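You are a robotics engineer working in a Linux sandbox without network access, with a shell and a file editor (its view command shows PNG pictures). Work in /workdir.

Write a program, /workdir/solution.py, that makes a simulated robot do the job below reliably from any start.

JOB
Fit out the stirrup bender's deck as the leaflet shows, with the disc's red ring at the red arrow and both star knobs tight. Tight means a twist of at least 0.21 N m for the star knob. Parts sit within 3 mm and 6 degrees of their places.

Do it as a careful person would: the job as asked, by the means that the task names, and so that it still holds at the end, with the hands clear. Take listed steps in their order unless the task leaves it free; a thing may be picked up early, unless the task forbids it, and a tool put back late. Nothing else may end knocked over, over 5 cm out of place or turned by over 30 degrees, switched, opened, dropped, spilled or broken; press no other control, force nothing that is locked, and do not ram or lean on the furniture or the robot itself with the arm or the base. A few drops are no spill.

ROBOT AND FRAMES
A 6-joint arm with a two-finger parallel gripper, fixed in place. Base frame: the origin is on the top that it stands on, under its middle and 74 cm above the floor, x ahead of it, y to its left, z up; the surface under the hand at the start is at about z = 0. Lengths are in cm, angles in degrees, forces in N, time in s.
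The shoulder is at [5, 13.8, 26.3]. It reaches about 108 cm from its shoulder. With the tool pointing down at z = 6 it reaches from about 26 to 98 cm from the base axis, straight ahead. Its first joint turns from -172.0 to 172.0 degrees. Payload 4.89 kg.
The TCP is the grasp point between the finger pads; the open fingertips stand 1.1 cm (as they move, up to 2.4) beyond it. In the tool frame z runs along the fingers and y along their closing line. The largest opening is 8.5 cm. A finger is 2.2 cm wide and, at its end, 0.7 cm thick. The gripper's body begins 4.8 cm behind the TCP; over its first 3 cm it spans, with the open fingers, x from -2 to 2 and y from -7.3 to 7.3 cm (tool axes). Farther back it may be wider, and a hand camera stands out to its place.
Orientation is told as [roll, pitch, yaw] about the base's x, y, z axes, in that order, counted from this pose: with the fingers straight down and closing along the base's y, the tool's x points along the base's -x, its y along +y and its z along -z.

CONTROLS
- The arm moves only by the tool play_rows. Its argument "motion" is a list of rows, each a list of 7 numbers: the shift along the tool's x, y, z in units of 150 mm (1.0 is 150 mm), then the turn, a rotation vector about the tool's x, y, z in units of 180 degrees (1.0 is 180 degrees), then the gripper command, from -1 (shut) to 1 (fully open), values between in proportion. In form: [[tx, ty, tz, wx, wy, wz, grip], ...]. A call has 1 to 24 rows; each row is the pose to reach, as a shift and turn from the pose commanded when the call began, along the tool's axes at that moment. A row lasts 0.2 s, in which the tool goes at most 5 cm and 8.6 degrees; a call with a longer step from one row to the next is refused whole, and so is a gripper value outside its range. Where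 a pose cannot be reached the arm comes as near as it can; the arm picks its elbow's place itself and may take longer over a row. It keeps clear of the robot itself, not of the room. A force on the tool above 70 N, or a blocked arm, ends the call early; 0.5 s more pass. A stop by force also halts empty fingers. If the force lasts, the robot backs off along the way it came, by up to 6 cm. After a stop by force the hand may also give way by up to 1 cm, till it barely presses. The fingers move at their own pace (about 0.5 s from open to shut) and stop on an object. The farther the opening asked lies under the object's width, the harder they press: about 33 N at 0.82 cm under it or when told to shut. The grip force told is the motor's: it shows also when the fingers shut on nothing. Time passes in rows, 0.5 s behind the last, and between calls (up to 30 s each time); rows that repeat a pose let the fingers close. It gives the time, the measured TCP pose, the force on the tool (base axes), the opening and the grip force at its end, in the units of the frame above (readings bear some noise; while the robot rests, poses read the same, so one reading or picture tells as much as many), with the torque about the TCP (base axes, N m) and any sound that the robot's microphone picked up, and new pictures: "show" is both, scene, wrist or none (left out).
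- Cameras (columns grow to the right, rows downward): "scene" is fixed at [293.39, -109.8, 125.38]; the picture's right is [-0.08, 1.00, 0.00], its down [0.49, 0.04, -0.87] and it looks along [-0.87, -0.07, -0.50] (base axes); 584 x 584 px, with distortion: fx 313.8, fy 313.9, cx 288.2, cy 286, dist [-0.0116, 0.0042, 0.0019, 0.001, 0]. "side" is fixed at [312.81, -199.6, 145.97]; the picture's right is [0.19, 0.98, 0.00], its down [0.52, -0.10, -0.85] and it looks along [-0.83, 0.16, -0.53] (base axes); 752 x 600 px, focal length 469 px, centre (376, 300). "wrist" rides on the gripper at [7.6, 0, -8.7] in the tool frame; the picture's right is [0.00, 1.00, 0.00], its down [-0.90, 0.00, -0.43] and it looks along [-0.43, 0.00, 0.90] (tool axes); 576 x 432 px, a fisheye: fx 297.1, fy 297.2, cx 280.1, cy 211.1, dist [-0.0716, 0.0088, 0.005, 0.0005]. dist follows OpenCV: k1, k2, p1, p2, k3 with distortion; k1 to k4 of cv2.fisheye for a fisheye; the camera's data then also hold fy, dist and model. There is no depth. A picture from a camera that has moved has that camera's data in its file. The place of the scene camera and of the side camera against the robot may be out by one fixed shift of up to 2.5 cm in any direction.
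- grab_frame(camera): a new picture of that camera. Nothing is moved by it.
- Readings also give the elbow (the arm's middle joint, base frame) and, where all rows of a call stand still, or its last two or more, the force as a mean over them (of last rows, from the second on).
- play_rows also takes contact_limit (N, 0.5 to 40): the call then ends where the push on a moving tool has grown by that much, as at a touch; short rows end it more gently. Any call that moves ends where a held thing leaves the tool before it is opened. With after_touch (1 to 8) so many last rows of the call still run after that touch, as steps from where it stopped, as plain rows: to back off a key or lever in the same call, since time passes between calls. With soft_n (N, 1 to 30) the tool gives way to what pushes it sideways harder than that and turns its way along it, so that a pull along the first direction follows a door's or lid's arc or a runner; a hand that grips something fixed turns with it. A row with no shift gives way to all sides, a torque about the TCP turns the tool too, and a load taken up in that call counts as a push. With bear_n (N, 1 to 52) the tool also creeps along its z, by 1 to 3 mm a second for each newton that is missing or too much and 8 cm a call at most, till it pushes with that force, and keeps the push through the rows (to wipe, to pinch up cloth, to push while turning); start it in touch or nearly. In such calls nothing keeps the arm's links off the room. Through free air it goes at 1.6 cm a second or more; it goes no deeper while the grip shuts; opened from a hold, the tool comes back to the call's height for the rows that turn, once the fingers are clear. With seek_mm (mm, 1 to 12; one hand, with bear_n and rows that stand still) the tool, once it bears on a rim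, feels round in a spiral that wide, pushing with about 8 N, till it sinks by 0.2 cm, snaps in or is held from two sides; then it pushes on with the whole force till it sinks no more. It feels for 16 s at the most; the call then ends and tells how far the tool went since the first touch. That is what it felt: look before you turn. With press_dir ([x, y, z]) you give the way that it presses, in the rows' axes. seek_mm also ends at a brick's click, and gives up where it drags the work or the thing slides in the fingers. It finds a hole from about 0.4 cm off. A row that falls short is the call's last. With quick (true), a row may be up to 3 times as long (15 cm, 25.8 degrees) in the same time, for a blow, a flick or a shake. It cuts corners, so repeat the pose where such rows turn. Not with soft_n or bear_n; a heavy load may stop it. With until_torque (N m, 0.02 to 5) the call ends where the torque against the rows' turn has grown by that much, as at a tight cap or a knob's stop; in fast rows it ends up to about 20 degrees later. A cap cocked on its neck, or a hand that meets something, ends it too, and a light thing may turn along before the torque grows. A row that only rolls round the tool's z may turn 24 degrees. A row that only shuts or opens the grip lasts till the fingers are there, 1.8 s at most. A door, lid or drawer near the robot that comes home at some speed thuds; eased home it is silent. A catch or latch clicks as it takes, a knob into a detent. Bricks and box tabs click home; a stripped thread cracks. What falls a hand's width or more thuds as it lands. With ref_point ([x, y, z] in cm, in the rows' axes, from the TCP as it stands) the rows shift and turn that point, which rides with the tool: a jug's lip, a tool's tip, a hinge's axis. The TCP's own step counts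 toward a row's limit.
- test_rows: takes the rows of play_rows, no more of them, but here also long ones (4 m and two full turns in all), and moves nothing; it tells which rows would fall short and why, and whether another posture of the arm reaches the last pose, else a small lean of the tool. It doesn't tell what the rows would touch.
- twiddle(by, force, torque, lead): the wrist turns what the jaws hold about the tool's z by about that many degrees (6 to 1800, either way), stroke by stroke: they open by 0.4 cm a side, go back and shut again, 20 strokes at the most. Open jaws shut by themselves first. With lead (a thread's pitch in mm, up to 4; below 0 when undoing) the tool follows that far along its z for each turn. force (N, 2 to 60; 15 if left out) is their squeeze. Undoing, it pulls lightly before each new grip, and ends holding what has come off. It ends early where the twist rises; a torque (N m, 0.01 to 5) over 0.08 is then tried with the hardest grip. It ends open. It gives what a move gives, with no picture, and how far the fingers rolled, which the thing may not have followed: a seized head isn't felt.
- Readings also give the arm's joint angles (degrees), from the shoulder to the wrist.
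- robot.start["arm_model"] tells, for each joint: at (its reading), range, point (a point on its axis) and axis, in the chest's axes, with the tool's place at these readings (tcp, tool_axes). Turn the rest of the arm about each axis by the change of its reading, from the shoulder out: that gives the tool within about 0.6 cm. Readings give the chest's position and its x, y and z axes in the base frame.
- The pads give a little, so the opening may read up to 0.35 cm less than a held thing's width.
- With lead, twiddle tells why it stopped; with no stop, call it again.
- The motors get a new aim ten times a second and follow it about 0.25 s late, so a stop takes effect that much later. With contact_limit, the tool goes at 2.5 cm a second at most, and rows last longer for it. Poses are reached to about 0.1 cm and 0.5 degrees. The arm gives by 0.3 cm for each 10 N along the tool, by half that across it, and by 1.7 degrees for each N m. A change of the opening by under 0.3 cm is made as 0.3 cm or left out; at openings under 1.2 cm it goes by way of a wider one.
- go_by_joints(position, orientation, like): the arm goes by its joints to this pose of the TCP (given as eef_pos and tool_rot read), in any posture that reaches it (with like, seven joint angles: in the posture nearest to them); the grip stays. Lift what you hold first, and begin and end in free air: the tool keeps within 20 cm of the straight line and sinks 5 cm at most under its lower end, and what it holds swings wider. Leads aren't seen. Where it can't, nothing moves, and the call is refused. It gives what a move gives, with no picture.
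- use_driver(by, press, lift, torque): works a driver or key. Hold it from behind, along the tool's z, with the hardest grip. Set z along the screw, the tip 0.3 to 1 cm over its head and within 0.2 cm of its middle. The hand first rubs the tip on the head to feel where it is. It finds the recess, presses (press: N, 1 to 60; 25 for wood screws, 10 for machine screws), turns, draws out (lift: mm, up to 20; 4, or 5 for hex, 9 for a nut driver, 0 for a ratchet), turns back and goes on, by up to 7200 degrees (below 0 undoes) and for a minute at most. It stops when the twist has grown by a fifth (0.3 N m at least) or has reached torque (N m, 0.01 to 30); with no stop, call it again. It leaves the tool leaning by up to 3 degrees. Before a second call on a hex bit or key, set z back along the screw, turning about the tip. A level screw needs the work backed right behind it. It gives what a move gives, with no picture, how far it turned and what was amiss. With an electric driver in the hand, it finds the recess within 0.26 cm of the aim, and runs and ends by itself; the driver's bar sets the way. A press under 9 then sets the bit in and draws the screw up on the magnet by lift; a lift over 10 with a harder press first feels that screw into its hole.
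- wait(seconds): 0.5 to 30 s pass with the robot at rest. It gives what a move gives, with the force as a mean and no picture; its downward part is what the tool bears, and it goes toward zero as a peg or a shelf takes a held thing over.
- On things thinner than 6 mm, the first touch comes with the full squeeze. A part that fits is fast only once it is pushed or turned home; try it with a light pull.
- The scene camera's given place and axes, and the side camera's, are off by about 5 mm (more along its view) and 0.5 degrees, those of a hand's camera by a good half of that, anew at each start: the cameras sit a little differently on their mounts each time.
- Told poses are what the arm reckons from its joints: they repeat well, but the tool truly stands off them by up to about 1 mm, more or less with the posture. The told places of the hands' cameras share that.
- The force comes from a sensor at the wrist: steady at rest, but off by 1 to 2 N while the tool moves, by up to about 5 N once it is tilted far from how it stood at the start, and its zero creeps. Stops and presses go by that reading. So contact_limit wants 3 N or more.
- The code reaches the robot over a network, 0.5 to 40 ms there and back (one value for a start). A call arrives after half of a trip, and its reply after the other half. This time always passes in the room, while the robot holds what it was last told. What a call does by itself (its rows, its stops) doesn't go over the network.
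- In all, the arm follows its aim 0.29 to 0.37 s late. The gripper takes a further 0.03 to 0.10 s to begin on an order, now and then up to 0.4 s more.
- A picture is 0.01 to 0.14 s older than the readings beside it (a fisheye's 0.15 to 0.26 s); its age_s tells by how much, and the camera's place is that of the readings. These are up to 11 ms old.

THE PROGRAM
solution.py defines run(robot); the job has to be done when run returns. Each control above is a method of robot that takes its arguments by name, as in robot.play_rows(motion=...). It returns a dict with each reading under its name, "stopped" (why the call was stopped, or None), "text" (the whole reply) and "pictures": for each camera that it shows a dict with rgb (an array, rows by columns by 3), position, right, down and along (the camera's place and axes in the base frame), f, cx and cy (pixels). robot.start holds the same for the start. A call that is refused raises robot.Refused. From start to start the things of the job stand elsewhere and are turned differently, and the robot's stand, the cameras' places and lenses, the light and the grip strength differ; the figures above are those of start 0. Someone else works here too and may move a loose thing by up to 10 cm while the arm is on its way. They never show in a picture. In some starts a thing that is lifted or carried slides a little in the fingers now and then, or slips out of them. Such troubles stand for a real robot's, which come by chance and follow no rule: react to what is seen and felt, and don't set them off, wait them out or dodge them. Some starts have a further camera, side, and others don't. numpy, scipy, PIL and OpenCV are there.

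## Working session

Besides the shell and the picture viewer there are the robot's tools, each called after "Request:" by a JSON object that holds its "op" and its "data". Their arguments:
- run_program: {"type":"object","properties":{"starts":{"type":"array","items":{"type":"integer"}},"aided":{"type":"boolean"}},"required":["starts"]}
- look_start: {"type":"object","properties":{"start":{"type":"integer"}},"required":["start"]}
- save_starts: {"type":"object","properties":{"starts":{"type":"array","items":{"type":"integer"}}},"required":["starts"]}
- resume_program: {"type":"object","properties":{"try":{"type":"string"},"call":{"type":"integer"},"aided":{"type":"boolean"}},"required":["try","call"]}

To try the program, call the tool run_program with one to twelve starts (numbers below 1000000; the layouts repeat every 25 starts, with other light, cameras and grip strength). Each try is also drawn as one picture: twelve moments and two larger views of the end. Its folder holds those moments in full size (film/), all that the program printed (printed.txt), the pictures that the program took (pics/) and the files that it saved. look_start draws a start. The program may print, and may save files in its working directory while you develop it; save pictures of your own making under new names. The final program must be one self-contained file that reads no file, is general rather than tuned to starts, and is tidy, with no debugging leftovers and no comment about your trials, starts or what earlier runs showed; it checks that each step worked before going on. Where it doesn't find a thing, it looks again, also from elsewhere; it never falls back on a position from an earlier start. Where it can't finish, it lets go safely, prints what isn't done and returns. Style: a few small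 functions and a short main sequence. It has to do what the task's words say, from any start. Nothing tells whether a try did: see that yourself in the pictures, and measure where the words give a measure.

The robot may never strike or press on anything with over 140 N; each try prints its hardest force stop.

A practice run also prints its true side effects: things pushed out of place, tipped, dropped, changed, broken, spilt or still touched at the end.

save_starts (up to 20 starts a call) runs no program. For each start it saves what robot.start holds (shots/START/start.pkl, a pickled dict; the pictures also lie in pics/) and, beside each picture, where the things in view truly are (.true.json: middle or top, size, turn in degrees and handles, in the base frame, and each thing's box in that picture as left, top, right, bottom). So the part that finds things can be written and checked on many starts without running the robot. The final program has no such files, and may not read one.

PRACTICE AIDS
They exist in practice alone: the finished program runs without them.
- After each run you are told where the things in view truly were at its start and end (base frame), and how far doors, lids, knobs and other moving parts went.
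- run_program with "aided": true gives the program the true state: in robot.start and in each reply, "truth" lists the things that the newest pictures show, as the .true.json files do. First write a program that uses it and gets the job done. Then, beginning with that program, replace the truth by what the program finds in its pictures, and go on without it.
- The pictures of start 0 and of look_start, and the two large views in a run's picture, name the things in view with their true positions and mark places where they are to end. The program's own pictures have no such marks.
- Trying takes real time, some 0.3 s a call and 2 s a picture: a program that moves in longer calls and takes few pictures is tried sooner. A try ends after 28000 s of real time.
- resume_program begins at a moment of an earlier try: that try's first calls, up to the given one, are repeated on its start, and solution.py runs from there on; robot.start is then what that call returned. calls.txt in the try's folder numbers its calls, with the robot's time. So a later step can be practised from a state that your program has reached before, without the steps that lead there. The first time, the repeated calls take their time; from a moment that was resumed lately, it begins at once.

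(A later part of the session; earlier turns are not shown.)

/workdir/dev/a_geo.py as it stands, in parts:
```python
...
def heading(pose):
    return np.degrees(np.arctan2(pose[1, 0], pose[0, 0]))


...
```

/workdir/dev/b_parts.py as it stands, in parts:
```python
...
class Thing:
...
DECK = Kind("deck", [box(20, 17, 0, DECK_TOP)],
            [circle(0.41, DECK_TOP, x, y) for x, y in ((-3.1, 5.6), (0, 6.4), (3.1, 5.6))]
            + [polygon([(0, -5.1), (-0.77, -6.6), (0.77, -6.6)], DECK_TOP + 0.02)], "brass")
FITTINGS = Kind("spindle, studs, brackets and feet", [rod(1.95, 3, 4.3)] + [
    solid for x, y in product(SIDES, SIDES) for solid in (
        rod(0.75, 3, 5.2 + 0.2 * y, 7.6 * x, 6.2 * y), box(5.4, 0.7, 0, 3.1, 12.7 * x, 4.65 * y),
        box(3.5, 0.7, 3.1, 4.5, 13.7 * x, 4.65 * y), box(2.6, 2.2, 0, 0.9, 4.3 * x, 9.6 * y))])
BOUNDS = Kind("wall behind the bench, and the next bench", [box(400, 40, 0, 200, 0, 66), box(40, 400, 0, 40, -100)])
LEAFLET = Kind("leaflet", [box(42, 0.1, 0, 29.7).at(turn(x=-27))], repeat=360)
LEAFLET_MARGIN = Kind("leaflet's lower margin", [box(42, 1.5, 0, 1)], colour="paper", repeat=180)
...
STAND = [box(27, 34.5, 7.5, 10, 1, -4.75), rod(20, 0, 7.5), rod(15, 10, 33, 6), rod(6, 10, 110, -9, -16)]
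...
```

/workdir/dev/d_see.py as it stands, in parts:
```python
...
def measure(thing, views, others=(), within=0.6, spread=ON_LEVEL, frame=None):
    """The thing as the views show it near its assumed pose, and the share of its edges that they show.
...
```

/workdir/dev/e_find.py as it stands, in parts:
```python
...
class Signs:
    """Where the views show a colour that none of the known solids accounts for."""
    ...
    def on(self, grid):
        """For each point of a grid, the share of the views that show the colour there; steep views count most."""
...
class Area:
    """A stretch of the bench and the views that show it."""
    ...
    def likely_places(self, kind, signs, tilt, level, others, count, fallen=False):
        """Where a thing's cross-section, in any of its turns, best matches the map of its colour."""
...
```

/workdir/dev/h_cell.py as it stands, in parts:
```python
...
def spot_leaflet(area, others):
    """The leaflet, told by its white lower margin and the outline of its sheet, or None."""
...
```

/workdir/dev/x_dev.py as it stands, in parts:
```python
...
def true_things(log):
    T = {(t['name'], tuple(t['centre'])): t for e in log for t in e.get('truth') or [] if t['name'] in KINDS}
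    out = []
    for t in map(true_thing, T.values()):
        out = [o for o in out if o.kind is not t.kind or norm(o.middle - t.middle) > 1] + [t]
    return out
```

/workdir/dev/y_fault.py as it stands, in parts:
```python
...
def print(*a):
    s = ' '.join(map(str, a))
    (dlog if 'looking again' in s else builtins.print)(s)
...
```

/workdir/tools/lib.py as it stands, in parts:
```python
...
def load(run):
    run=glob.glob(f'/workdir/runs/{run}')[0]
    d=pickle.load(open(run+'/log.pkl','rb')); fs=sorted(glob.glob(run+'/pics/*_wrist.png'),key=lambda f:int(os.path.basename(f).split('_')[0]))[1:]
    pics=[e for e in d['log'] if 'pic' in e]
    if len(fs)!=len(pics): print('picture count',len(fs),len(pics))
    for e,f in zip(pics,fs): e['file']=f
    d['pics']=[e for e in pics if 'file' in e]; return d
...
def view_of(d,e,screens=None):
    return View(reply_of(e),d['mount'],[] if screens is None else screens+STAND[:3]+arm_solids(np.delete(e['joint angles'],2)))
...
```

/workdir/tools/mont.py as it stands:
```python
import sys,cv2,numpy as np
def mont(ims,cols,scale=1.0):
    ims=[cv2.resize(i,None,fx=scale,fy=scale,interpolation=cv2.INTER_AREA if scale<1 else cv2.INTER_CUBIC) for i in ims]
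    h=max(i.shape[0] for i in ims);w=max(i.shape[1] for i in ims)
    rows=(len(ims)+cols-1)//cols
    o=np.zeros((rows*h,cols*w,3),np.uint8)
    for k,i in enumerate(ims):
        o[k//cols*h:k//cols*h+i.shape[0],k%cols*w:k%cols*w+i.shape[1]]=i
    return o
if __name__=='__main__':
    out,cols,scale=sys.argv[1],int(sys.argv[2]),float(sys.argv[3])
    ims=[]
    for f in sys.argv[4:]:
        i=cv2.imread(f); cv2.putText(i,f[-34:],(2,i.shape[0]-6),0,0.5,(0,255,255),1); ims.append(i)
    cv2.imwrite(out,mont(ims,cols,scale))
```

Request:
{"op": "run_program", "data": {"starts": [17,23,22,14,13,21,18,19,16,15,7,12], "aided": true}}

```text
start 17: the program ran to its end; ended at 1115 s after 503 calls; force stops 0; side effects: none; picture: runs/014_start17/film.png
truly, at the start (base frame, cm): thrust washer middle [17.6, 38.1, 1.4], turned 2.0 degrees; bending disc middle [34.1, 1.2, 2.5], turned -158.0 degrees; centre sleeve middle [26.1, 39.6, 1.3], turned -99.0 degrees; small pin bar middle [3.8, 14.5, 0.8], turned -99.0 degrees; collar pin middle [74.1, 34.4, 2.4], turned -48.0 degrees; pin roller middle [66.8, 5.2, 1.3], turned 110.0 degrees; feed roller middle [60.7, 34.2, 1.8], turned 74.0 degrees; small pin bar middle [2.9, 41.9, 0.8], turned 102.0 degrees; collar pin middle [40.9, 12.5, 2.4], turned 80.0 degrees; feed roller middle [62.1, 39.0, 1.8], turned 74.0 degrees; star knob middle [86.8, 23.5, 1.1], turned 137.0 degrees; bending deck leaflet middle [39.3, 54.0, 13.3], turned 1.0 degrees; washer rest middle [17.6, 38.1, 0.6], turned 2.0 degrees
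truly, at the end (base frame, cm): bending disc middle [39.0, 22.5, 5.9], turned 0.0 degrees; centre sleeve middle [39.0, 22.5, 6.1], turned -129.0 degrees; angle stop peg middle [39.0, 28.9, 3.7], turned -134.0 degrees; small pin bar middle [31.4, 22.5, 3.8], turned 180.0 degrees; collar pin middle [31.4, 19.2, 5.9], turned -43.0 degrees; pin roller middle [39.0, 19.2, 6.1], turned -160.0 degrees; feed roller middle [52.7, 22.5, 3.6], turned 180.0 degrees; small pin bar middle [46.6, 22.5, 3.8], turned 180.0 degrees; collar pin middle [39.0, 19.2, 5.9], turned -101.0 degrees; pin roller middle [31.4, 19.3, 6.1], turned 30.0 degrees; feed roller middle [25.3, 22.5, 3.6], turned 180.0 degrees; star knob middle [46.6, 28.7, 5.7], turned 131.0 degrees; star knob middle [31.4, 28.7, 5.7], turned 150.0 degrees; pin holder middle [66.0, 25.5, 0.8], turned 0.0 degrees; roller rest middle [61.4, 36.6, 1.0], turned -16.0 degrees; bending deck leaflet middle [39.3, 54.0, 13.3], turned 1.0 degrees
The deck is fitted out and both knobs are tight.
944s 503 calls
VERDICT ok 0.1

start 23: the program ran to its end; ended at 1073 s after 480 calls; force stops 0; side effects: none; picture: runs/014_start23/film.png
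truly, at the start (base frame, cm): thrust washer middle [39.9, 2.8, 1.4], turned -44.0 degrees; bending disc middle [40.7, -30.8, 2.5], turned -132.0 degrees; angle stop peg middle [69.2, -50.1, 2.2], turned -169.0 degrees; small pin bar middle [40.0, 23.6, 0.8], turned 73.0 degrees; pin roller middle [49.3, -33.2, 1.3], turned -169.0 degrees; feed roller middle [83.2, -29.3, 1.8], turned 24.0 degrees; small pin bar middle [58.3, 2.6, 0.8], turned -129.0 degrees; collar pin middle [77.5, -19.0, 2.4], turned 150.0 degrees; pin roller middle [59.0, -46.1, 1.3], turned 99.0 degrees; feed roller middle [87.8, -27.3, 1.8], turned 24.0 degrees; star knob middle [78.6, -49.3, 1.1], turned 165.0 degrees; star knob middle [75.1, -58.1, 1.1], turned 116.0 degrees
truly, at the end (base frame, cm): bending disc middle [57.6, -18.7, 5.9], turned -45.0 degrees; centre sleeve middle [57.6, -18.8, 6.1], turned -10.0 degrees; angle stop peg middle [62.2, -14.3, 3.7], turned -93.0 degrees; small pin bar middle [52.3, -13.3, 3.8], turned 135.0 degrees; collar pin middle [55.3, -21.1, 5.9], turned -169.0 degrees; pin roller middle [50.0, -15.7, 6.1], turned -168.0 degrees; feed roller middle [67.4, -28.4, 3.6], turned 135.0 degrees; small pin bar middle [63.0, -24.2, 3.8], turned -45.0 degrees; collar pin middle [49.9, -15.7, 5.9], turned 151.0 degrees; pin roller middle [55.3, -21.1, 6.1], turned -172.0 degrees; feed roller middle [47.9, -9.1, 3.6], turned 135.0 degrees; star knob middle [67.4, -19.7, 5.7], turned 166.0 degrees; star knob middle [56.6, -9.0, 5.7], turned 118.0 degrees; pin holder middle [78.8, -35.7, 0.8], turned -45.0 degrees; roller rest middle [85.8, -28.3, 1.0], turned -66.0 degrees; bending deck leaflet middle [80.0, 3.9, 13.3], turned -45.0 degrees
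feed roller: the fingers met something on the way to the feed roller; looking again
The deck is fitted out and both knobs are tight.
850s 480 calls
VERDICT ok 0.14

start 22: the program ran to its end; ended at 2080 s after 1149 calls; force stops 1, the hardest at 75 N; side effects: none; picture: runs/014_start22/film.png
truly, at the start (base frame, cm): thrust washer middle [38.1, -17.5, 1.4], turned -101.0 degrees; bending disc middle [23.3, -19.9, 2.5], turned -90.0 degrees; centre sleeve middle [41.6, -27.3, 1.3], turned -154.0 degrees; angle stop peg middle [36.7, -75.9, 2.2], turned 145.0 degrees; small pin bar middle [19.4, -8.9, 0.8], turned -117.0 degrees; collar pin middle [41.1, -46.6, 0.7], turned 92.0 degrees; pin roller middle [34.9, -92.9, 1.3], turned -162.0 degrees; feed roller middle [41.2, -67.9, 1.8], turned 5.0 degrees; small pin bar middle [35.8, -0.4, 0.8], turned 9.0 degrees; collar pin middle [33.1, -60.6, 2.4], turned -48.0 degrees; pin roller middle [18.0, -62.6, 1.3], turned 125.0 degrees; feed roller middle [46.2, -67.5, 1.8], turned 5.0 degrees; star knob middle [15.3, -79.0, 1.1], turned 163.0 degrees; star knob middle [25.4, -81.2, 1.1], turned -4.0 degrees; bending deck leaflet middle [60.9, -42.9, 13.3], turned -91.0 degrees; washer rest middle [38.1, -17.5, 0.6], turned -101.0 degrees
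truly, at the end (base frame, cm): bending disc middle [27.5, -44.0, 5.9], turned -90.0 degrees; small pin bar middle [27.5, -36.3, 3.8], turned -90.0 degrees; pin roller middle [71.4, -100.9, 1.1], turned -58.0 degrees; feed roller middle [27.4, -57.7, 3.6], turned 90.0 degrees; small pin bar middle [27.5, -51.6, 3.8], turned 90.0 degrees; feed roller middle [27.6, -30.3, 3.6], turned 90.0 degrees; star knob middle [33.7, -36.4, 5.7], turned 165.0 degrees; star knob middle [33.7, -51.6, 5.7], turned -15.0 degrees; roller rest middle [43.8, -67.7, 1.0], turned -85.0 degrees; pin holder middle [30.5, -71.0, 0.8], turned -90.0 degrees
collar pin: the collar pin is no longer where it was; looking again
collar pin: the fingers missed the collar pin; looking again
collar pin: the collar pin is no longer where it was; looking again
collar pin: stopped in row 5: the held thing left the tool; the commanded pose is now the measured one; looking again
pin roller: stopped in row 6: the held thing left the tool; the commanded pose is now the measured one; looking again
pin roller: there is no free way; looking again
pin roller: there is no free way; looking again
pin roller: there is no free way; looking again
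pin roller: there is no free way; looking again
pin roller: there is no free way; looking again
pin roller: there is no free way; looking again
pin roller: there is no free way; looking again
pin roller: there is no free way; looking again
pin roller: stopped in row 15: the force on the tool passed its limit at 75 N (the readings are from after the stop); the commanded pose is now the measured one; looking again
pin roller: the fingers cannot get at the pin roller; looking again
pin roller: the fingers cannot get at the pin roller; looking again
Stopped: the pin roller could not be fitted. Not fitted: pin roller, pin roller
1608s 1149 calls
VERDICT [('stop peg', 99.0), ('collar pin', 99.0), ('collar pin', 99.0), ('pin roller', 74.0), ('pin roller', 79.98)] 0.19

start 14: the program ran to its end; ended at 1212 s after 557 calls; force stops 0; side effects: none; picture: runs/014_start14/film.png
truly, at the start (base frame, cm): thrust washer middle [36.4, -13.8, 1.4], turned -82.0 degrees; bending disc middle [23.3, -20.5, 2.5], turned 16.0 degrees; centre sleeve middle [47.4, -6.2, 1.3], turned 113.0 degrees; small pin bar middle [29.9, -5.7, 0.8], turned -34.0 degrees; collar pin middle [69.9, -31.3, 2.4], turned -175.0 degrees; pin roller middle [61.2, -17.0, 1.3], turned 23.0 degrees; feed roller middle [78.0, -37.7, 1.8], turned 59.0 degrees; small pin bar middle [28.5, 20.0, 0.8], turned 50.0 degrees; pin roller middle [76.6, -24.2, 1.3], turned 110.0 degrees; feed roller middle [80.6, -33.4, 1.8], turned 59.0 degrees; star knob middle [85.5, -43.5, 1.1], turned 157.0 degrees; star knob middle [91.9, -38.1, 1.1], turned -123.0 degrees; washer rest middle [36.4, -13.8, 0.6], turned -82.0 degrees; pin holder middle [71.8, -42.8, 0.8], turned -45.0 degrees
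truly, at the end (base frame, cm): bending disc middle [50.6, -25.8, 5.9], turned -46.0 degrees; centre sleeve middle [50.6, -25.9, 6.1], turned 99.0 degrees; angle stop peg middle [55.1, -21.3, 3.7], turned 98.0 degrees; small pin bar middle [55.9, -31.2, 3.8], turned 135.0 degrees; collar pin middle [42.9, -22.8, 5.9], turned 171.0 degrees; pin roller middle [42.9, -22.8, 6.1], turned 8.0 degrees; feed roller middle [60.2, -35.6, 3.6], turned -46.0 degrees; small pin bar middle [45.2, -20.5, 3.8], turned -45.0 degrees; collar pin middle [48.2, -28.2, 5.9], turned 158.0 degrees; pin roller middle [48.2, -28.2, 6.1], turned 20.0 degrees; feed roller middle [40.8, -16.2, 3.6], turned -45.0 degrees; star knob middle [60.3, -26.8, 5.7], turned 135.0 degrees; star knob middle [49.6, -16.1, 5.7], turned -127.0 degrees; pin holder middle [71.8, -42.8, 0.8], turned -45.0 degrees; washer rest middle [36.4, -13.8, 0.6], turned -82.0 degrees; roller rest middle [79.2, -35.6, 1.0], turned -31.0 degrees
pin bar: the pin bar does not go in; looking again
The deck is fitted out and both knobs are tight.
963s 557 calls
VERDICT ok 0.11

start 13: the program ran to its end; ended at 1130 s after 529 calls; force stops 0; side effects: none; picture: runs/014_start13/film.png
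truly, at the start (base frame, cm): thrust washer middle [52.3, 12.4, 1.4], turned -73.0 degrees; bending disc middle [33.2, -0.6, 2.5], turned 51.0 degrees; centre sleeve middle [61.7, 3.2, 1.3], turned 124.0 degrees; angle stop peg middle [73.9, -8.2, 2.2], turned -28.0 degrees; small pin bar middle [31.4, 16.6, 0.8], turned -37.0 degrees; collar pin middle [48.9, -26.7, 2.4], turned -74.0 degrees; pin roller middle [58.9, -53.7, 1.3], turned 178.0 degrees; feed roller middle [75.3, -21.9, 1.8], turned 44.0 degrees; small pin bar middle [12.3, 23.2, 0.8], turned 74.0 degrees; pin roller middle [81.1, -31.6, 1.3], turned 39.0 degrees; feed roller middle [78.8, -18.4, 1.8], turned 44.0 degrees; star knob middle [91.5, -20.8, 1.1], turned -27.0 degrees; washer rest middle [52.3, 12.4, 0.6], turned -73.0 degrees; pin holder middle [71.8, -28.6, 0.8], turned -45.0 degrees
truly, at the end (base frame, cm): bending disc middle [50.5, -11.6, 5.9], turned -45.0 degrees; centre sleeve middle [50.5, -11.6, 6.1], turned 108.0 degrees; angle stop peg middle [55.1, -7.1, 3.7], turned 16.0 degrees; small pin bar middle [55.9, -17.0, 3.8], turned -45.0 degrees; collar pin middle [42.8, -8.7, 5.9], turned -57.0 degrees; pin roller middle [48.2, -14.0, 6.1], turned -92.0 degrees; feed roller middle [40.9, -1.9, 3.6], turned 135.0 degrees; small pin bar middle [45.1, -6.3, 3.8], turned 135.0 degrees; collar pin middle [48.2, -14.0, 5.9], turned -100.0 degrees; pin roller middle [42.9, -8.7, 6.1], turned 26.0 degrees; feed roller middle [60.3, -21.3, 3.6], turned 135.0 degrees; star knob middle [60.3, -12.7, 5.7], turned -37.0 degrees; star knob middle [49.6, -1.9, 5.7], turned 66.0 degrees; pin holder middle [71.8, -28.6, 0.8], turned -45.0 degrees; roller rest middle [77.0, -20.2, 1.0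], turned -46.0 degrees; washer rest middle [52.3, 12.4, 0.6], turned -73.0 degrees
pin bar: the pin bar is no longer where it was; looking again
The deck is fitted out and both knobs are tight.
909s 529 calls
VERDICT ok 0.18

start 21: the program ran to its end; ended at 2563 s after 1560 calls; force stops 1, the hardest at 106 N; side effects: none; picture: runs/014_start21/film.png
truly, at the start (base frame, cm): thrust washer middle [25.5, 22.8, 1.4], turned 23.0 degrees; bending disc middle [36.3, 5.6, 2.5], turned 59.0 degrees; centre sleeve middle [16.6, 50.5, 1.3], turned -110.0 degrees; angle stop peg middle [66.3, 23.5, 2.2], turned 9.0 degrees; small pin bar middle [15.3, 29.8, 0.8], turned 3.0 degrees; collar pin middle [42.3, 47.3, 2.4], turned 123.0 degrees; feed roller middle [57.4, 39.9, 1.8], turned 62.0 degrees; small pin bar middle [1.3, 24.7, 0.8], turned 15.0 degrees; collar pin middle [69.6, 36.1, 2.4], turned 102.0 degrees; pin roller middle [47.4, 15.8, 1.3], turned -124.0 degrees; feed roller middle [59.8, 44.3, 1.8], turned 62.0 degrees; star knob middle [72.4, 19.9, 1.1], turned 134.0 degrees
truly, at the end (base frame, cm): bending disc middle [44.0, 27.5, 5.9], turned 0.0 degrees; centre sleeve middle [16.6, 50.5, 1.3], turned -110.0 degrees; angle stop peg middle [44.0, 33.9, 3.7], turned 69.0 degrees; small pin bar middle [51.6, 27.5, 3.8], turned 0.0 degrees; collar pin middle [42.3, 47.3, 2.4], turned 123.0 degrees; pin roller middle [86.7, 27.5, 1.3], turned -29.0 degrees; feed roller middle [57.7, 27.6, 3.6], turned 180.0 degrees; small pin bar middle [36.4, 27.4, 3.8], turned 0.0 degrees; collar pin middle [69.6, 36.1, 2.4], turned 102.0 degrees; pin roller middle [47.4, 15.8, 1.3], turned -124.0 degrees; feed roller middle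 [30.3, 27.4, 3.6], turned -180.0 degrees; star knob middle [51.6, 33.7, 5.7], turned 150.0 degrees; star knob middle [36.4, 33.7, 5.7], turned -98.0 degrees; bending deck leaflet middle [37.6, 64.0, 13.3], turned 3.0 degrees; washer rest middle [25.5, 22.8, 0.6], turned 23.0 degrees; roller rest middle [58.5, 42.0, 1.0], turned -28.0 degrees
centre sleeve: the fingers cannot get at the centre sleeve; looking again
centre sleeve: the centre sleeve is no longer where it was; looking again
centre sleeve: stopped in row 14: the force on the tool passed its limit at 106 N (the readings are from after the stop); the commanded pose is now the measured one; looking again
centre sleeve: stopped in row 9: the force on the tool changed by as much as was asked; the commanded pose now lies on the row's line, as far along as the tool got; looking again
centre sleeve: the fingers cannot get at the centre sleeve; looking again
centre sleeve: the fingers cannot get at the centre sleeve; looking again
centre sleeve: the centre sleeve is no longer where it was; looking again
centre sleeve: the centre sleeve is no longer where it was; looking again
centre sleeve: the fingers cannot get at the centre sleeve; looking again
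centre sleeve: the fingers cannot get at the centre sleeve; looking again
centre sleeve: the centre sleeve is no longer where it was; looking again
Stopped: the centre sleeve could not be found. Not fitted: centre sleeve, collar pin, collar pin, pin roller, pin roller
2168s 1560 calls
VERDICT [('centre sleeve', 36.04), ('collar pin', 23.39), ('collar pin', 24.09), ('pin roller', 10.27), ('pin roller', 14.69)] 0.12

start 18: the program ran to its end; ended at 1348 s after 718 calls; force stops 0; side effects: none; picture: runs/014_start18/film.png
truly, at the start (base frame, cm): thrust washer middle [33.0, 11.8, 1.4], turned -50.0 degrees; bending disc middle [26.3, -15.8, 2.5], turned -116.0 degrees; centre sleeve middle [44.7, 11.8, 1.3], turned 116.0 degrees; angle stop peg middle [51.7, -24.9, 2.2], turned -173.0 degrees; small pin bar middle [10.9, 20.6, 0.8], turned -13.0 degrees; collar pin middle [61.9, -1.6, 2.4], turned 159.0 degrees; pin roller middle [38.0, -17.7, 1.3], turned 23.0 degrees; feed roller middle [67.9, -12.3, 1.8], turned 41.0 degrees; small pin bar middle [27.1, 42.5, 0.8], turned 97.0 degrees; collar pin middle [50.9, -28.8, 2.4], turned -142.0 degrees; pin roller middle [59.1, -6.8, 1.3], turned 31.0 degrees; feed roller middle [71.6, -9.0, 1.8], turned 41.0 degrees; star knob middle [82.8, -15.4, 1.1], turned -45.0 degrees; star knob middle [64.3, -35.0, 1.1], turned 57.0 degrees
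truly, at the end (base frame, cm): bending disc middle [43.5, -4.6, 5.9], turned -45.0 degrees; centre sleeve middle [43.5, -4.6, 6.1], turned 73.0 degrees; angle stop peg middle [48.1, -0.1, 3.7], turned -96.0 degrees; small pin bar middle [48.8, -10.0, 3.8], turned -45.0 degrees; collar pin middle [35.7, -1.5, 5.9], turned 143.0 degrees; feed roller middle [53.3, -14.2, 3.6], turned 135.0 degrees; small pin bar middle [38.1, 0.8, 3.8], turned 135.0 degrees; collar pin middle [41.2, -6.9, 5.9], turned -53.0 degrees; pin roller middle [41.2, -6.9, 6.1], turned 60.0 degrees; feed roller middle [33.8, 5.1, 3.6], turned 135.0 degrees; star knob middle [42.5, 5.2, 5.7], turned -60.0 degrees; star knob middle [53.2, -5.6, 5.7], turned 60.0 degrees; washer rest middle [33.0, 11.9, 0.6], turned -50.0 degrees; bending deck leaflet middle [66.3, 16.6, 13.3], turned -46.0 degrees; roller rest middle [69.7, -10.6, 1.0], turned -49.0 degrees; pin holder middle [64.7, -21.6, 0.8], turned -45.0 degrees
pin bar: the pin bar is no longer where it was; looking again
pin bar: stopped in row 4: the held thing left the tool; the commanded pose is now the measured one; looking again
feed roller: stopped in row 3: the held thing left the tool; the commanded pose is now the measured one; looking again
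pin roller: stopped in row 7: the held thing left the tool; the commanded pose is now the measured one; looking again
Stopped: the pin roller could not be found. Not fitted: pin roller
1095s 718 calls
VERDICT [('pin roller', 7.65)] 0.18

start 19: the program ran to its end; ended at 1016 s after 447 calls; force stops 0; side effects: none; picture: runs/014_start19/film.png
truly, at the start (base frame, cm): thrust washer middle [23.9, 42.0, 1.4], turned -23.0 degrees; bending disc middle [19.5, 17.4, 2.5], turned 79.0 degrees; centre sleeve middle [29.8, 18.1, 1.3], turned 96.0 degrees; angle stop peg middle [80.9, 19.2, 2.2], turned -130.0 degrees; small pin bar middle [-4.5, 44.6, 0.8], turned -128.0 degrees; collar pin middle [49.1, 40.9, 2.4], turned 21.0 degrees; pin roller middle [53.8, 8.0, 1.3], turned 107.0 degrees; feed roller middle [60.1, 38.7, 1.8], turned 112.0 degrees; small pin bar middle [10.5, 32.8, 0.8], turned -121.0 degrees; pin roller middle [41.8, 13.3, 1.3], turned 108.0 degrees; feed roller middle [58.2, 43.3, 1.8], turned 112.0 degrees; star knob middle [71.1, 13.4, 1.1], turned -114.0 degrees; star knob middle [73.4, 19.7, 1.1], turned -180.0 degrees
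truly, at the end (base frame, cm): bending disc middle [44.0, 27.5, 5.9], turned 0.0 degrees; centre sleeve middle [44.0, 27.5, 6.1], turned 51.0 degrees; angle stop peg middle [44.0, 33.9, 3.7], turned -54.0 degrees; small pin bar middle [36.4, 27.5, 3.8], turned -180.0 degrees; collar pin middle [36.4, 24.1, 5.9], turned 7.0 degrees; pin roller middle [44.0, 24.1, 6.1], turned -179.0 degrees; feed roller middle [30.3, 27.6, 3.6], turned -180.0 degrees; small pin bar middle [51.6, 27.5, 3.8], turned 0.0 degrees; collar pin middle [44.0, 24.1, 5.9], turned -42.0 degrees; pin roller middle [36.4, 24.1, 6.1], turned 152.0 degrees; feed roller middle [57.7, 27.5, 3.6], turned -180.0 degrees; star knob middle [51.6, 33.7, 5.7], turned -107.0 degrees; star knob middle [36.4, 33.7, 5.7], turned -166.0 degrees; pin holder middle [71.0, 30.5, 0.8], turned 0.0 degrees; roller rest middle [59.2, 40.9, 1.0], turned 22.0 degrees; washer rest middle [23.9, 42.0, 0.6], turned -23.0 degrees
The deck is fitted out and both knobs are tight.
839s 447 calls
VERDICT ok 0.18

start 16: the program ran to its end; ended at 1051 s after 444 calls; force stops 0; side effects: none; picture: runs/014_start16/film.png
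truly, at the start (base frame, cm): thrust washer middle [26.3, 28.4, 1.4], turned -35.0 degrees; bending disc middle [38.1, 12.2, 2.5], turned 54.0 degrees; small pin bar middle [15.5, 27.6, 0.8], turned -36.0 degrees; collar pin middle [45.6, 40.7, 2.4], turned -80.0 degrees; pin roller middle [93.7, 20.3, 1.3], turned -29.0 degrees; feed roller middle [79.1, 39.5, 1.8], turned 98.0 degrees; small pin bar middle [24.4, 53.0, 0.8], turned 60.0 degrees; feed roller middle [78.5, 44.5, 1.8], turned 98.0 degrees; star knob middle [80.5, 1.9, 1.1], turned 36.0 degrees; star knob middle [87.3, 13.2, 1.1], turned 89.0 degrees; washer rest middle [26.3, 28.4, 0.6], turned -35.0 degrees
truly, at the end (base frame, cm): bending disc middle [54.0, 27.5, 5.9], turned 0.0 degrees; centre sleeve middle [54.1, 27.5, 6.1], turned -4.0 degrees; angle stop peg middle [54.1, 33.9, 3.7], turned -23.0 degrees; small pin bar middle [61.6, 27.4, 3.8], turned 0.0 degrees; collar pin middle [46.4, 24.2, 5.9], turned -95.0 degrees; pin roller middle [46.4, 24.3, 6.1], turned 16.0 degrees; feed roller middle [67.7, 27.5, 3.6], turned -180.0 degrees; small pin bar middle [46.4, 27.5, 3.8], turned 180.0 degrees; collar pin middle [54.0, 24.2, 5.9], turned 147.0 degrees; pin roller middle [54.0, 24.2, 6.1], turned -7.0 degrees; feed roller middle [40.3, 27.5, 3.6], turned 180.0 degrees; star knob middle [61.6, 33.7, 5.7], turned 45.0 degrees; star knob middle [46.4, 33.7, 5.7], turned 103.0 degrees; pin holder middle [81.0, 30.5, 0.8], turned 0.0 degrees; roller rest middle [78.8, 41.9, 1.0], turned 8.0 degrees; washer rest middle [26.3, 28.3, 0.6], turned -35.0 degrees
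The deck is fitted out and both knobs are tight.
856s 444 calls
VERDICT ok 0.16

start 15: the program ran to its end; ended at 983 s after 449 calls; force stops 0; side effects: none; picture: runs/014_start15/film.png
truly, at the start (base frame, cm): thrust washer middle [19.3, 37.8, 1.4], turned 20.0 degrees; bending disc middle [23.6, 21.6, 2.5], turned 54.0 degrees; centre sleeve middle [33.9, 41.1, 1.3], turned 40.0 degrees; small pin bar middle [10.1, 47.6, 0.8], turned 161.0 degrees; collar pin middle [55.8, 46.8, 2.4], turned 122.0 degrees; feed roller middle [70.2, 41.1, 1.8], turned 83.0 degrees; small pin bar middle [26.5, 39.0, 0.8], turned 1.0 degrees; pin roller middle [49.2, 44.8, 1.3], turned 137.0 degrees; feed roller middle [70.8, 46.1, 1.8], turned 83.0 degrees; washer rest middle [19.3, 37.8, 0.6], turned 20.0 degrees; bending deck leaflet middle [42.1, 60.9, 13.3], turned 2.0 degrees
truly, at the end (base frame, cm): bending disc middle [44.0, 27.5, 5.9], turned 1.0 degrees; centre sleeve middle [44.0, 27.5, 6.1], turned 11.0 degrees; angle stop peg middle [44.0, 33.9, 3.7], turned -136.0 degrees; small pin bar middle [36.4, 27.5, 3.8], turned -180.0 degrees; collar pin middle [44.0, 24.2, 5.9], turned -178.0 degrees; pin roller middle [44.0, 24.2, 6.1], turned 3.0 degrees; feed roller middle [57.7, 27.5, 3.6], turned 180.0 degrees; small pin bar middle [51.6, 27.5, 3.8], turned 0.0 degrees; collar pin middle [36.4, 24.2, 5.9], turned -85.0 degrees; pin roller middle [36.5, 24.2, 6.1], turned 152.0 degrees; feed roller middle [30.3, 27.6, 3.6], turned -180.0 degrees; star knob middle [51.6, 33.7, 5.7], turned -157.0 degrees; star knob middle [36.4, 33.7, 5.7], turned 143.0 degrees; pin holder middle [71.0, 30.5, 0.8], turned 0.0 degrees; roller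 rest middle [70.5, 43.5, 1.0], turned -7.0 degrees; washer rest middle [19.3, 37.8, 0.6], turned 20.0 degrees
The deck is fitted out and both knobs are tight.
817s 449 calls
VERDICT ok 0.18

start 7: the program ran to its end; ended at 1106 s after 481 calls; force stops 0; side effects: none; picture: runs/014_start7/film.png
truly, at the start (base frame, cm): thrust washer middle [29.7, 20.9, 1.4], turned 12.0 degrees; bending disc middle [27.4, 10.0, 2.5], turned 83.0 degrees; centre sleeve middle [49.4, 34.0, 1.3], turned 115.0 degrees; angle stop peg middle [60.9, -6.5, 2.2], turned -62.0 degrees; small pin bar middle [17.8, 38.0, 0.8], turned -124.0 degrees; collar pin middle [39.2, 33.4, 2.4], turned 167.0 degrees; pin roller middle [70.1, 11.6, 1.3], turned -107.0 degrees; feed roller middle [76.3, 28.4, 1.8], turned 95.0 degrees; small pin bar middle [3.2, 37.5, 0.8], turned 153.0 degrees; collar pin middle [90.5, 32.6, 2.4], turned 9.0 degrees; pin roller middle [81.0, 11.4, 1.3], turned -31.0 degrees; feed roller middle [75.8, 33.3, 1.8], turned 95.0 degrees; star knob middle [69.0, 3.4, 1.1], turned -24.0 degrees; star knob middle [85.1, 1.1, 1.1], turned 75.0 degrees; washer rest middle [29.7, 20.9, 0.6], turned 12.0 degrees; pin holder middle [76.0, 20.5, 0.8], turned 0.0 degrees
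truly, at the end (base frame, cm): thrust washer middle [49.0, 17.5, 3.2], turned -63.0 degrees; bending disc middle [49.0, 17.5, 5.9], turned 0.0 degrees; centre sleeve middle [49.0, 17.4, 6.1], turned 83.0 degrees; angle stop peg middle [49.0, 23.9, 3.7], turned 28.0 degrees; small pin bar middle [56.6, 17.5, 3.8], turned 0.0 degrees; collar pin middle [49.0, 14.1, 5.9], turned -132.0 degrees; pin roller middle [41.4, 14.2, 6.1], turned -105.0 degrees; feed roller middle [35.3, 17.5, 3.6], turned 180.0 degrees; small pin bar middle [41.5, 17.5, 3.8], turned 180.0 degrees; collar pin middle [41.4, 14.2, 5.9], turned -11.0 degrees; pin roller middle [49.0, 14.1, 6.1], turned 46.0 degrees; feed roller middle [62.7, 17.4, 3.6], turned 180.0 degrees; star knob middle [56.6, 23.7, 5.7], turned -17.0 degrees; star knob middle [41.4, 23.7, 5.7], turned 93.0 degrees; pin holder middle [76.0, 20.5, 0.8], turned 0.0 degrees; washer rest middle [29.7, 20.9, 0.6], turned 12.0 degrees
pin bar: stopped in row 7: the held thing left the tool; the commanded pose is now the measured one; looking again
The deck is fitted out and both knobs are tight.
910s 481 calls
VERDICT ok 0.16

start 12: the program ran to its end; ended at 1123 s after 554 calls; force stops 0; side effects: none; picture: runs/014_start12/film.png
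truly, at the start (base frame, cm): thrust washer middle [36.3, -30.2, 1.4], turned -109.0 degrees; bending disc middle [15.0, -29.7, 2.5], turned -16.0 degrees; centre sleeve middle [40.1, -42.4, 1.3], turned 155.0 degrees; angle stop peg middle [42.8, -58.8, 2.2], turned -144.0 degrees; small pin bar middle [42.5, -18.6, 0.8], turned -114.0 degrees; collar pin middle [18.3, -70.1, 2.4], turned -12.0 degrees; pin roller middle [48.0, -60.4, 1.3], turned 38.0 degrees; feed roller middle [40.3, -82.3, 1.8], turned -13.0 degrees; small pin bar middle [27.3, -6.7, 0.8], turned -48.0 degrees; collar pin middle [23.7, -76.0, 2.4], turned -130.0 degrees; pin roller middle [27.6, -68.1, 1.3], turned -156.0 degrees; feed roller middle [45.1, -83.4, 1.8], turned -13.0 degrees; star knob middle [13.2, -86.5, 1.1], turned 136.0 degrees; star knob middle [26.0, -96.3, 1.1], turned -3.0 degrees; pin holder middle [30.5, -81.0, 0.8], turned -90.0 degrees
truly, at the end (base frame, cm): bending disc middle [27.6, -54.0, 5.9], turned -90.0 degrees; centre sleeve middle [27.5, -54.0, 6.1], turned 171.0 degrees; angle stop peg middle [34.0, -54.0, 3.7], turned -85.0 degrees; small pin bar middle [27.5, -61.6, 3.8], turned -90.0 degrees; collar pin middle [24.3, -54.0, 5.9], turned 78.0 degrees; pin roller middle [24.3, -46.5, 6.1], turned 9.0 degrees; feed roller middle [27.5, -67.7, 3.6], turned 90.0 degrees; small pin bar middle [27.6, -46.4, 3.8], turned -90.0 degrees; collar pin middle [24.3, -46.5, 5.9], turned -131.0 degrees; pin roller middle [24.2, -54.0, 6.1], turned -140.0 degrees; feed roller middle [27.6, -40.2, 3.6], turned 90.0 degrees; star knob middle [33.7, -61.6, 5.7], turned 136.0 degrees; star knob middle [33.7, -46.4, 5.7], turned 5.0 degrees; pin holder middle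 [30.5, -81.0, 0.8], turned -90.0 degrees; roller rest middle [42.3, -82.7, 1.0], turned -104.0 degrees
The deck is fitted out and both knobs are tight.
919s 554 calls
VERDICT ok 0.17
```

```bash
cd /workdir; grep -n "fill" runs/014_start21/dev.txt | tail -3; awk '/fill stop peg/{f=1} f' runs/014_start21/dev.txt | cut -c1-170 | head -90
```

```text
93:[305] fill feed roller -> 25s
102:[331] fill stop peg -> 25s
289:[1560] fill centre sleeve RAISED the centre sleeve could not be found
[331] fill stop peg -> 25s
[362] find centre sleeve True -> centre sleeve@[12.57 33.68 4.28]t0 true-est [-39.89 -10.71 -2.97] tilt 0 8s
[362] survey -> 33s
[365] locate centre sleeve@[12.57 33.68 4.28]t0 -> centre sleeve@[12.57 33.68 4.28]t0 6s
[365] plan_move centre sleeve@[12.57 33.68 4.28]t0 -> None 5s
[365] plan_move centre sleeve@[12.57 33.68 4.28]t0 -> None 9s
[365] plan_move centre sleeve@[12.57 33.68 4.28]t0 -> None 8s
[365] plan_move centre sleeve@[12.57 33.68 4.28]t0 -> None 10s
[365] plan_move centre sleeve@[ 13.84 -19.73 1.48]t90 -> grasp(l50 w3.0 c0) 1s
[365] plan_move centre sleeve@[ 14.16 -22.27 1.48]t90 -> grasp(l50 w3.0 c0) 1s
[365] plan_move centre sleeve@[12.57 33.68 4.28]t0 -> None 5s
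[365] plan_move centre sleeve@[ 8.04 -27.73 1.48]t90 -> grasp(l50 w3.0 c0) 1s
[365] plan_move centre sleeve@[ 7.96 -30.27 1.48]t90 -> grasp(l50 w3.0 c0) 1s
[365] plan_move centre sleeve@[12.57 33.68 4.28]t0 -> None 4s
[365] plan_move centre sleeve@[ 23.75 -13.75 1.49]t90 -> grasp(l50 w3.0 c0) 1s
[365] plan_move centre sleeve@[ 24.25 -16.25 1.49]t90 -> grasp(l50 w3.0 c0) 1s
[365] plan_move centre sleeve@[12.57 33.68 4.28]t0 -> None 4s
[365] plan_aside centre sleeve@[12.57 33.68 4.28]t0 -> None 47s
[365] plan_rake centre sleeve@[12.57 33.68 4.28]t0 1.50 -> None 1s
[365] rake_out centre sleeve@[12.57 33.68 4.28]t0 RAISED the fingers cannot get at the centre sleeve
[365] free_hand -> 0s
[380] find centre sleeve True -> None 4s
[410] find centre sleeve True -> None 8s
[440] find centre sleeve True -> None 8s
[440] survey -> 68s
[440] search_near centre sleeve@[12.57 33.68 4.28]t0 -> 101s
[470] find centre sleeve True -> centre sleeve@[13.38 35.78 1.49]t90 true-est [-40.69 -12.8 -0.19] tilt 0 4s
[470] survey -> 34s
[473] locate centre sleeve@[13.38 35.78 1.49]t90 RAISED the centre sleeve is no longer where it was
[473] free_hand -> 0s
[488] find centre sleeve True -> None 4s
[518] find centre sleeve True -> None 8s
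[548] find centre sleeve True -> None 8s
[548] survey -> 68s
[548] search_near centre sleeve@[13.38 35.78 1.49]t90 -> 86s
[578] find centre sleeve True -> centre sleeve@[12.54 36.8 3. ]t53 true-est [-39.85 -13.82 -1.69] tilt 0 5s
[578] survey -> 32s
[580] locate centre sleeve@[12.54 36.8 3. ]t53 RAISED stopped in row 14: the force on the tool passed its limit at 106 N (the readings are from after the stop); the comma
[580] free_hand -> 0s
[595] find centre sleeve True -> centre sleeve@[13.01 30.46 4.49]t90 4s
[595] search_near centre sleeve@[12.54 36.8 3. ]t53 -> 16s
[598] locate centre sleeve@[13.01 30.46 4.49]t90 -> centre sleeve@[12.98 30.48 4.49]t90 4s
[598] plan_move centre sleeve@[12.98 30.48 4.49]t90 -> None 0s
[598] plan_move centre sleeve@[12.98 30.48 4.49]t90 -> None 1s
[598] plan_move centre sleeve@[12.98 30.48 4.49]t90 -> None 1s
[598] plan_move centre sleeve@[12.98 30.48 4.49]t90 -> None 1s
[598] plan_move centre sleeve@[ 13.84 -19.73 1.48]t90 -> grasp(l50 w3.0 c0) 1s
[598] plan_move centre sleeve@[ 14.16 -22.27 1.48]t90 -> grasp(l50 w3.0 c0) 1s
[598] plan_move centre sleeve@[12.98 30.48 4.49]t90 -> grasp(l20 w2.5 c47) 2s
[598] plan_aside centre sleeve@[12.98 30.48 4.49]t90 -> grasp(l20 w2.5 c47) 6s
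[603] pick_up centre sleeve@[12.98 30.48 4.49]t90 grasp(l20 w2.5 c47) RAISED stopped in row 9: the force on the tool changed by as much as was asked; the commanded pose n
[605] free_hand -> 1s
[622] find centre sleeve True -> None 4s
[652] find centre sleeve True -> None 9s
[682] find centre sleeve True -> None 9s
[682] survey -> 71s
[682] search_near centre sleeve@[13.01 30.46 4.49]t90 -> 90s
[712] find centre sleeve True -> centre sleeve@[11.46 36.24 5.91]t51 true-est [-38.78 -13.27 -4.61] tilt 0 5s
[712] survey -> 32s
[715] locate centre sleeve@[11.46 36.24 5.91]t51 -> centre sleeve@[11.46 36.24 5.91]t51 4s
[715] plan_move centre sleeve@[11.46 36.24 5.91]t51 -> None 1s
[715] plan_move centre sleeve@[11.46 36.24 5.91]t51 -> None 3s
[715] plan_move centre sleeve@[11.46 36.24 5.91]t51 -> None 3s
[715] plan_move centre sleeve@[11.46 36.24 5.91]t51 -> None 3s
[715] plan_move centre sleeve@[ 13.84 -19.73 1.48]t90 -> grasp(l50 w3.0 c0) 1s
[715] plan_move centre sleeve@[ 14.16 -22.27 1.48]t90 -> grasp(l50 w3.0 c0) 1s
[715] plan_move centre sleeve@[11.46 36.24 5.91]t51 -> None 4s
[715] plan_move centre sleeve@[ 8.04 -27.73 1.48]t90 -> grasp(l50 w3.0 c0) 1s
[715] plan_move centre sleeve@[ 7.96 -30.27 1.48]t90 -> grasp(l50 w3.0 c0) 1s
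[715] plan_move centre sleeve@[11.46 36.24 5.91]t51 -> None 3s
[715] plan_move centre sleeve@[ 23.75 -13.75 1.49]t90 -> grasp(l50 w3.0 c0) 1s
[715] plan_move centre sleeve@[ 24.25 -16.25 1.49]t90 -> grasp(l50 w3.0 c0) 1s
[715] plan_move centre sleeve@[11.46 36.24 5.91]t51 -> None 4s
[715] plan_aside centre sleeve@[11.46 36.24 5.91]t51 -> None 26s
[715] plan_rake centre sleeve@[11.46 36.24 5.91]t51 1.50 -> None 0s
[715] rake_out centre sleeve@[11.46 36.24 5.91]t51 RAISED the fingers cannot get at the centre sleeve
[715] free_hand -> 0s
[730] find centre sleeve True -> None 2s
[730] search_near centre sleeve@[11.46 36.24 5.91]t51 -> 23s
[733] locate centre sleeve@[10.96 36.07 6.42]t74 -> centre sleeve@[10.96 36.07 6.42]t74 3s
[733] plan_move centre sleeve@[10.96 36.07 6.42]t74 -> None 0s
[733] plan_move centre sleeve@[10.96 36.07 6.42]t74 -> None 1s
[733] plan_move centre sleeve@[10.96 36.07 6.42]t74 -> None 1s
[733] plan_move centre sleeve@[10.96 36.07 6.42]t74 -> None 1s
[733] plan_move centre sleeve@[ 13.84 -19.73 1.48]t90 -> grasp(l50 w3.0 c0) 1s
[733] plan_move centre sleeve@[ 14.16 -22.27 1.48]t90 -> grasp(l50 w3.0 c0) 1s
[733] plan_move centre sleeve@[10.96 36.07 6.42]t74 -> None 3s
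[733] plan_move centre sleeve@[ 8.04 -27.73 1.48]t90 -> grasp(l50 w3.0 c0) 1s
[733] plan_move centre sleeve@[ 7.96 -30.27 1.48]t90 -> grasp(l50 w3.0 c0) 1s
[733] plan_move centre sleeve@[10.96 36.07 6.42]t74 -> None 3s
```

View /workdir/runs/014_start21/film.png

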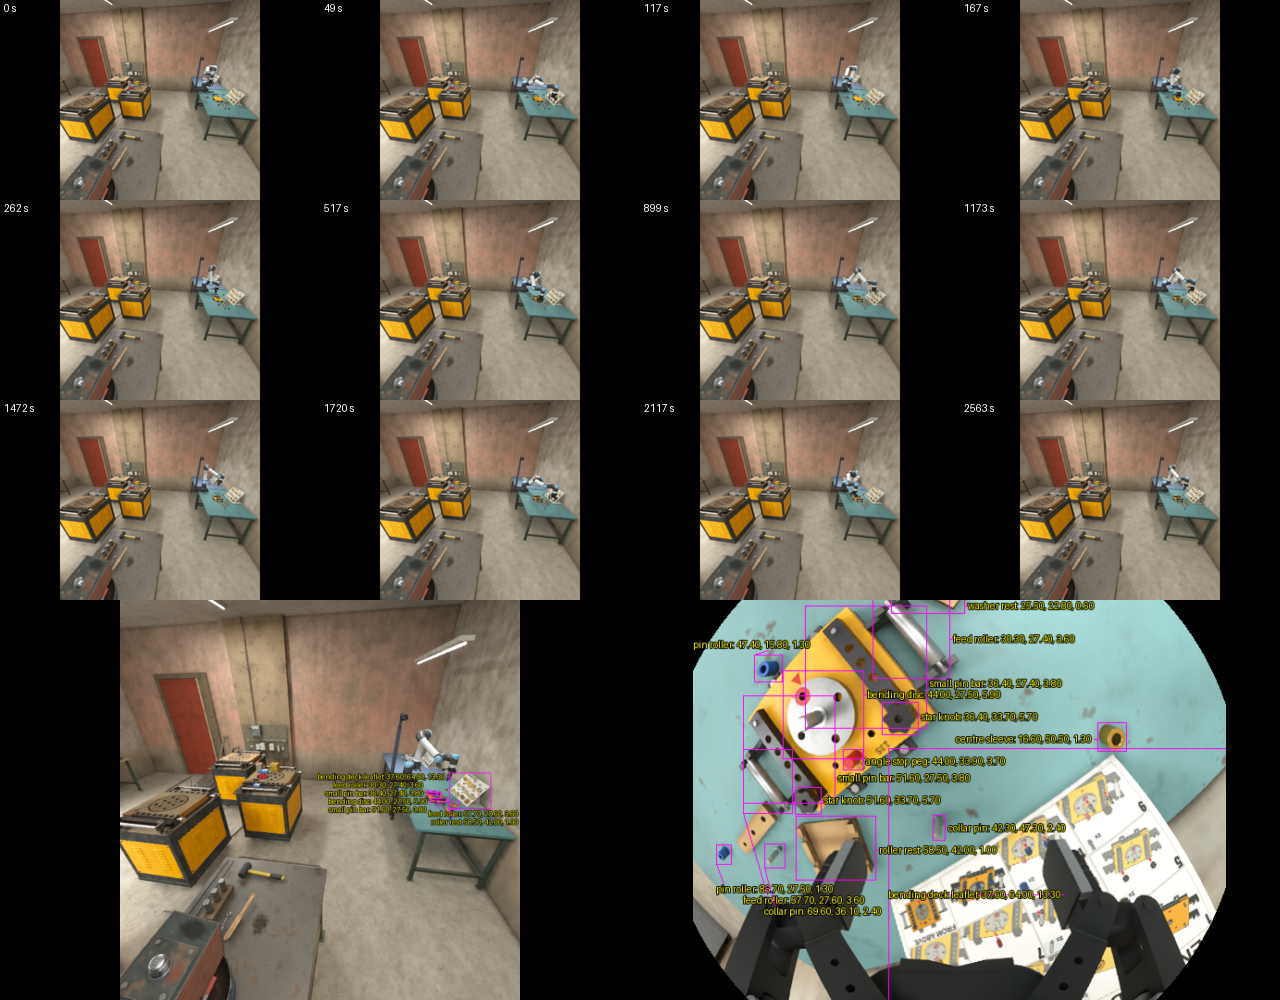

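```bash
cd /workdir && head -20 runs/014_start21/dev.txt | cut -c1-150; cat > tools/t_leaf.py <<'EOF'
exec(open('/workdir/tools/lib.py').read())
for r in sys.argv[1:]:
    d=load(r); ev=d['events'][0]; D=d['deck']
    L=[p for n,p in ev['fixed'] if n=='leaflet'][0]
    T=[t for t in true_things(d['log']) if t.kind is LEAFLET][0]
    print(r,'true',(inv(D)@T.pose)[:2,3].round(1),round(heading(inv(D)@T.pose)),'err',(inv(T.pose)@L)[:2,3].round(1),round(heading(inv(T.pose)@L),1))
EOF
python3 tools/t_leaf.py $(ls runs | grep -E '^01[134]_' | while read r; do [ -f runs/$r/log.pkl ] && echo $r; done)
```

```text
[26] measure_deck deck@[0.05 0.3 1.5 ]t0 -> 20s
[32] find_leaflet -> 7s
[62] find bending disc False -> bending disc@[ -7.72 -21.9 0.59]t0 10s
[62] find pin bar False -> pin bar@[-28.67 2.3 0.82]t0 10s
[62] find pin bar False -> pin bar@[-42.67 -2.88 0.8 ]t0 9s
[62] find feed roller False -> feed roller@[13.34 12.35 1.78]t90 7s
[62] find feed roller False -> feed roller@[15.73 16.75 1.78]t90 11s
[62] find thrust washer False -> thrust washer@[-18.51 -4.72 1.37]t0 7s
[62] find centre sleeve False -> None 6s
[62] find star knob False -> star knob@[28.35 -7.6 1.53]t0 8s
[62] find star knob False -> star knob@[41.07 8.16 1.55]t0 7s
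[62] find stop peg False -> stop peg@[22.26 -3.96 2.85]t0 4s
[62] find pin roller False -> pin roller@[ 3.41 -11.72 1.27]t0 5s
[62] find pin roller False -> pin roller@[42.73 0.02 1.28]t0 5s
[62] find pin holder False -> pin holder@[26.99 3. 0.77]t0 9s
[62] find roller rest False -> roller rest@[14.53 14.48 0.23]t0 8s
[62] find washer rest False -> washer rest@[-18.51 -4.73 0.59]t0 8s
[62] find collar pin False -> collar pin@[25.56 8.58 2.3 ]t0 10s
[62] find collar pin False -> collar pin@[-1.71 19.73 2.3 ]t0 8s
[92] find centre sleeve False -> None 1s
011_start17 true [ 0.5 21.8] 1 err [-0.3  0.3] -0.9
011_start2 true [ 1.7 24.9] 0 err [-0.1  0.3] -0.5
011_start20 true [ 2.8 23.8] 0 err [-0.2  0.3] -0.9
011_start8 true [-11.4  24.3] -2 err [0.1 0.3] 0.5
013_start13 true [-1.6 24.2] 1 err [-0.3  0.3] -0.5
013_start14 true [-6.4 24.5] 2 err [0.1 0.4] 0.4
013_start15 true [-1.5 23.7] 2 err [-0.3  0.3] -0.8
013_start16 true [ 3.5 25.5] 0 err [-0.1  0.2] 0.1
013_start18 true [ 1.1 21.5] -1 err [-0.1  0.5] 0.8
013_start19 true [ 3. 24.] 0 err [-0.2  0.2] -0.9
013_start21 true [ 2.  23.6] 3 err [-0.2  0.3] -0.6
013_start22 true [-1.4 23.7] -1 err [0.3 0.5] 0.9
013_start24 true [-2.1 20.7] 8 err [-0.1  0.3] -0.2
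013_start5 true [-5.1 21.8] -4 err [0.2 0.4] 0.8
014_start12 true [ 3.8 24.5] -2 err [-0.1  0.3] -0.2
014_start13 true [-1.6 24.2] 1 err [-0.2  0.3] -0.5
014_start14 true [-6.4 24.6] 2 err [-7.6  0.3] 0.9
014_start15 true [-1.4 23.7] 2 err [-0.3  0.3] -0.9
014_start16 true [ 3.5 25.5] 0 err [-0.1  0.3] -0.1
014_start17 true [ 0.5 21.9] 1 err [-8.8  0.5] 0.1
014_start18 true [ 1.1 21.5] -1 err [-0.2  0.3] -0.2
014_start19 true [ 3.1 24. ] 0 err [-0.2  0.2] -0.7
014_start21 true [ 2.7 24.6] 5 err [-11.6  -0. ] -1.3
014_start22 true [-1.4 23.7] -1 err [0.3 0.5] 0.9
014_start23 true [-0.3 22.2] 0 err [-7.6  0.3] 0.0
014_start7 true [-0.5 23.5] -6 err [0.  0.1] 0.1
```

```bash
cd /workdir && cat > tools/t_leaf2.py <<'EOF'
exec(open('/workdir/tools/lib.py').read())
def leaf_case(r):
    d=load(r); D=d['deck']; run=glob.glob(f'/workdir/runs/{r}')[0]
    n=int([l for l in open(run+'/dev.txt') if 'find_leaflet' in l][0].split(']')[0][1:])
    ps=[e for e in d['pics'] if e['n']<=n and e['t'] in d['events'][0]['t']]
    views=[view_of(d,e,[]) for e in ps]
    T=[t for t in true_things([e for e in d['log'] if e['n']<=d['events'][0]['n']]) if t.kind is LEAFLET][0]
    others=STAND+[s for k in (DECK,FITTINGS,BOUNDS) for s in Thing(k,D).solids]
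    return D,views,T,others
if __name__=='__main__':
  for r in sys.argv[1:]:
    D,views,T,others=leaf_case(r); t0=time.time()
    L=spot_leaflet(Area(views,D,50,42),others)
    print(r,len(views),L and ((inv(T.pose)@L.pose)[:2,3].round(1),round(heading(inv(T.pose)@L.pose),1),round(float(measure(L,views,within=0)[1]),2)),'true share %.2f'%measure(T,views)[1],'t%.0f'%(time.time()-t0),flush=True)
EOF
cat > tmp/t.py <<'EOF'
__name__='x'
exec(open('/workdir/tools/t_leaf2.py').read())
ims=[]
for r in ('014_start21','014_start14','014_start17'):
    D,views,T,others=leaf_case(r); A=Area(views,D,50,42); S=Signs(views,'paper',others)
    print([( (inv(T.pose)@m.pose)[:2,3].round(1),round(heading(inv(T.pose)@m.pose)),q) for m,q in A.likely_places(LEAFLET_MARGIN,S,0,0,others,2)])
    for v in views[-2:]: ims.append(np.asarray(v.lens['rgb'])[...,::-1].copy())
    m=np.uint8(255*S.on(A.grid+(0,0,.5)))[::-1]; ims.append(cv2.resize(cv2.cvtColor(m,8),(576,432)))
cv2.imwrite('tmp/a.png',mont(ims,3,.8))
EOF
python3 tmp/t.py
```

```text
[(array([4.5, 0.9]), 3, np.float32(0.2914266)), (array([-17.1,   1. ]), -3, np.float32(0.21220806))]
[(array([4.9, 0.8]), 4, np.float32(0.2659933)), (array([-15.4,   0.7]), -2, np.float32(0.22199994))]
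[(array([-0.2,  0.9]), -1, np.float32(0.38046223)), (array([21.6,  0.5]), -1, np.float32(0.24053809))]
```

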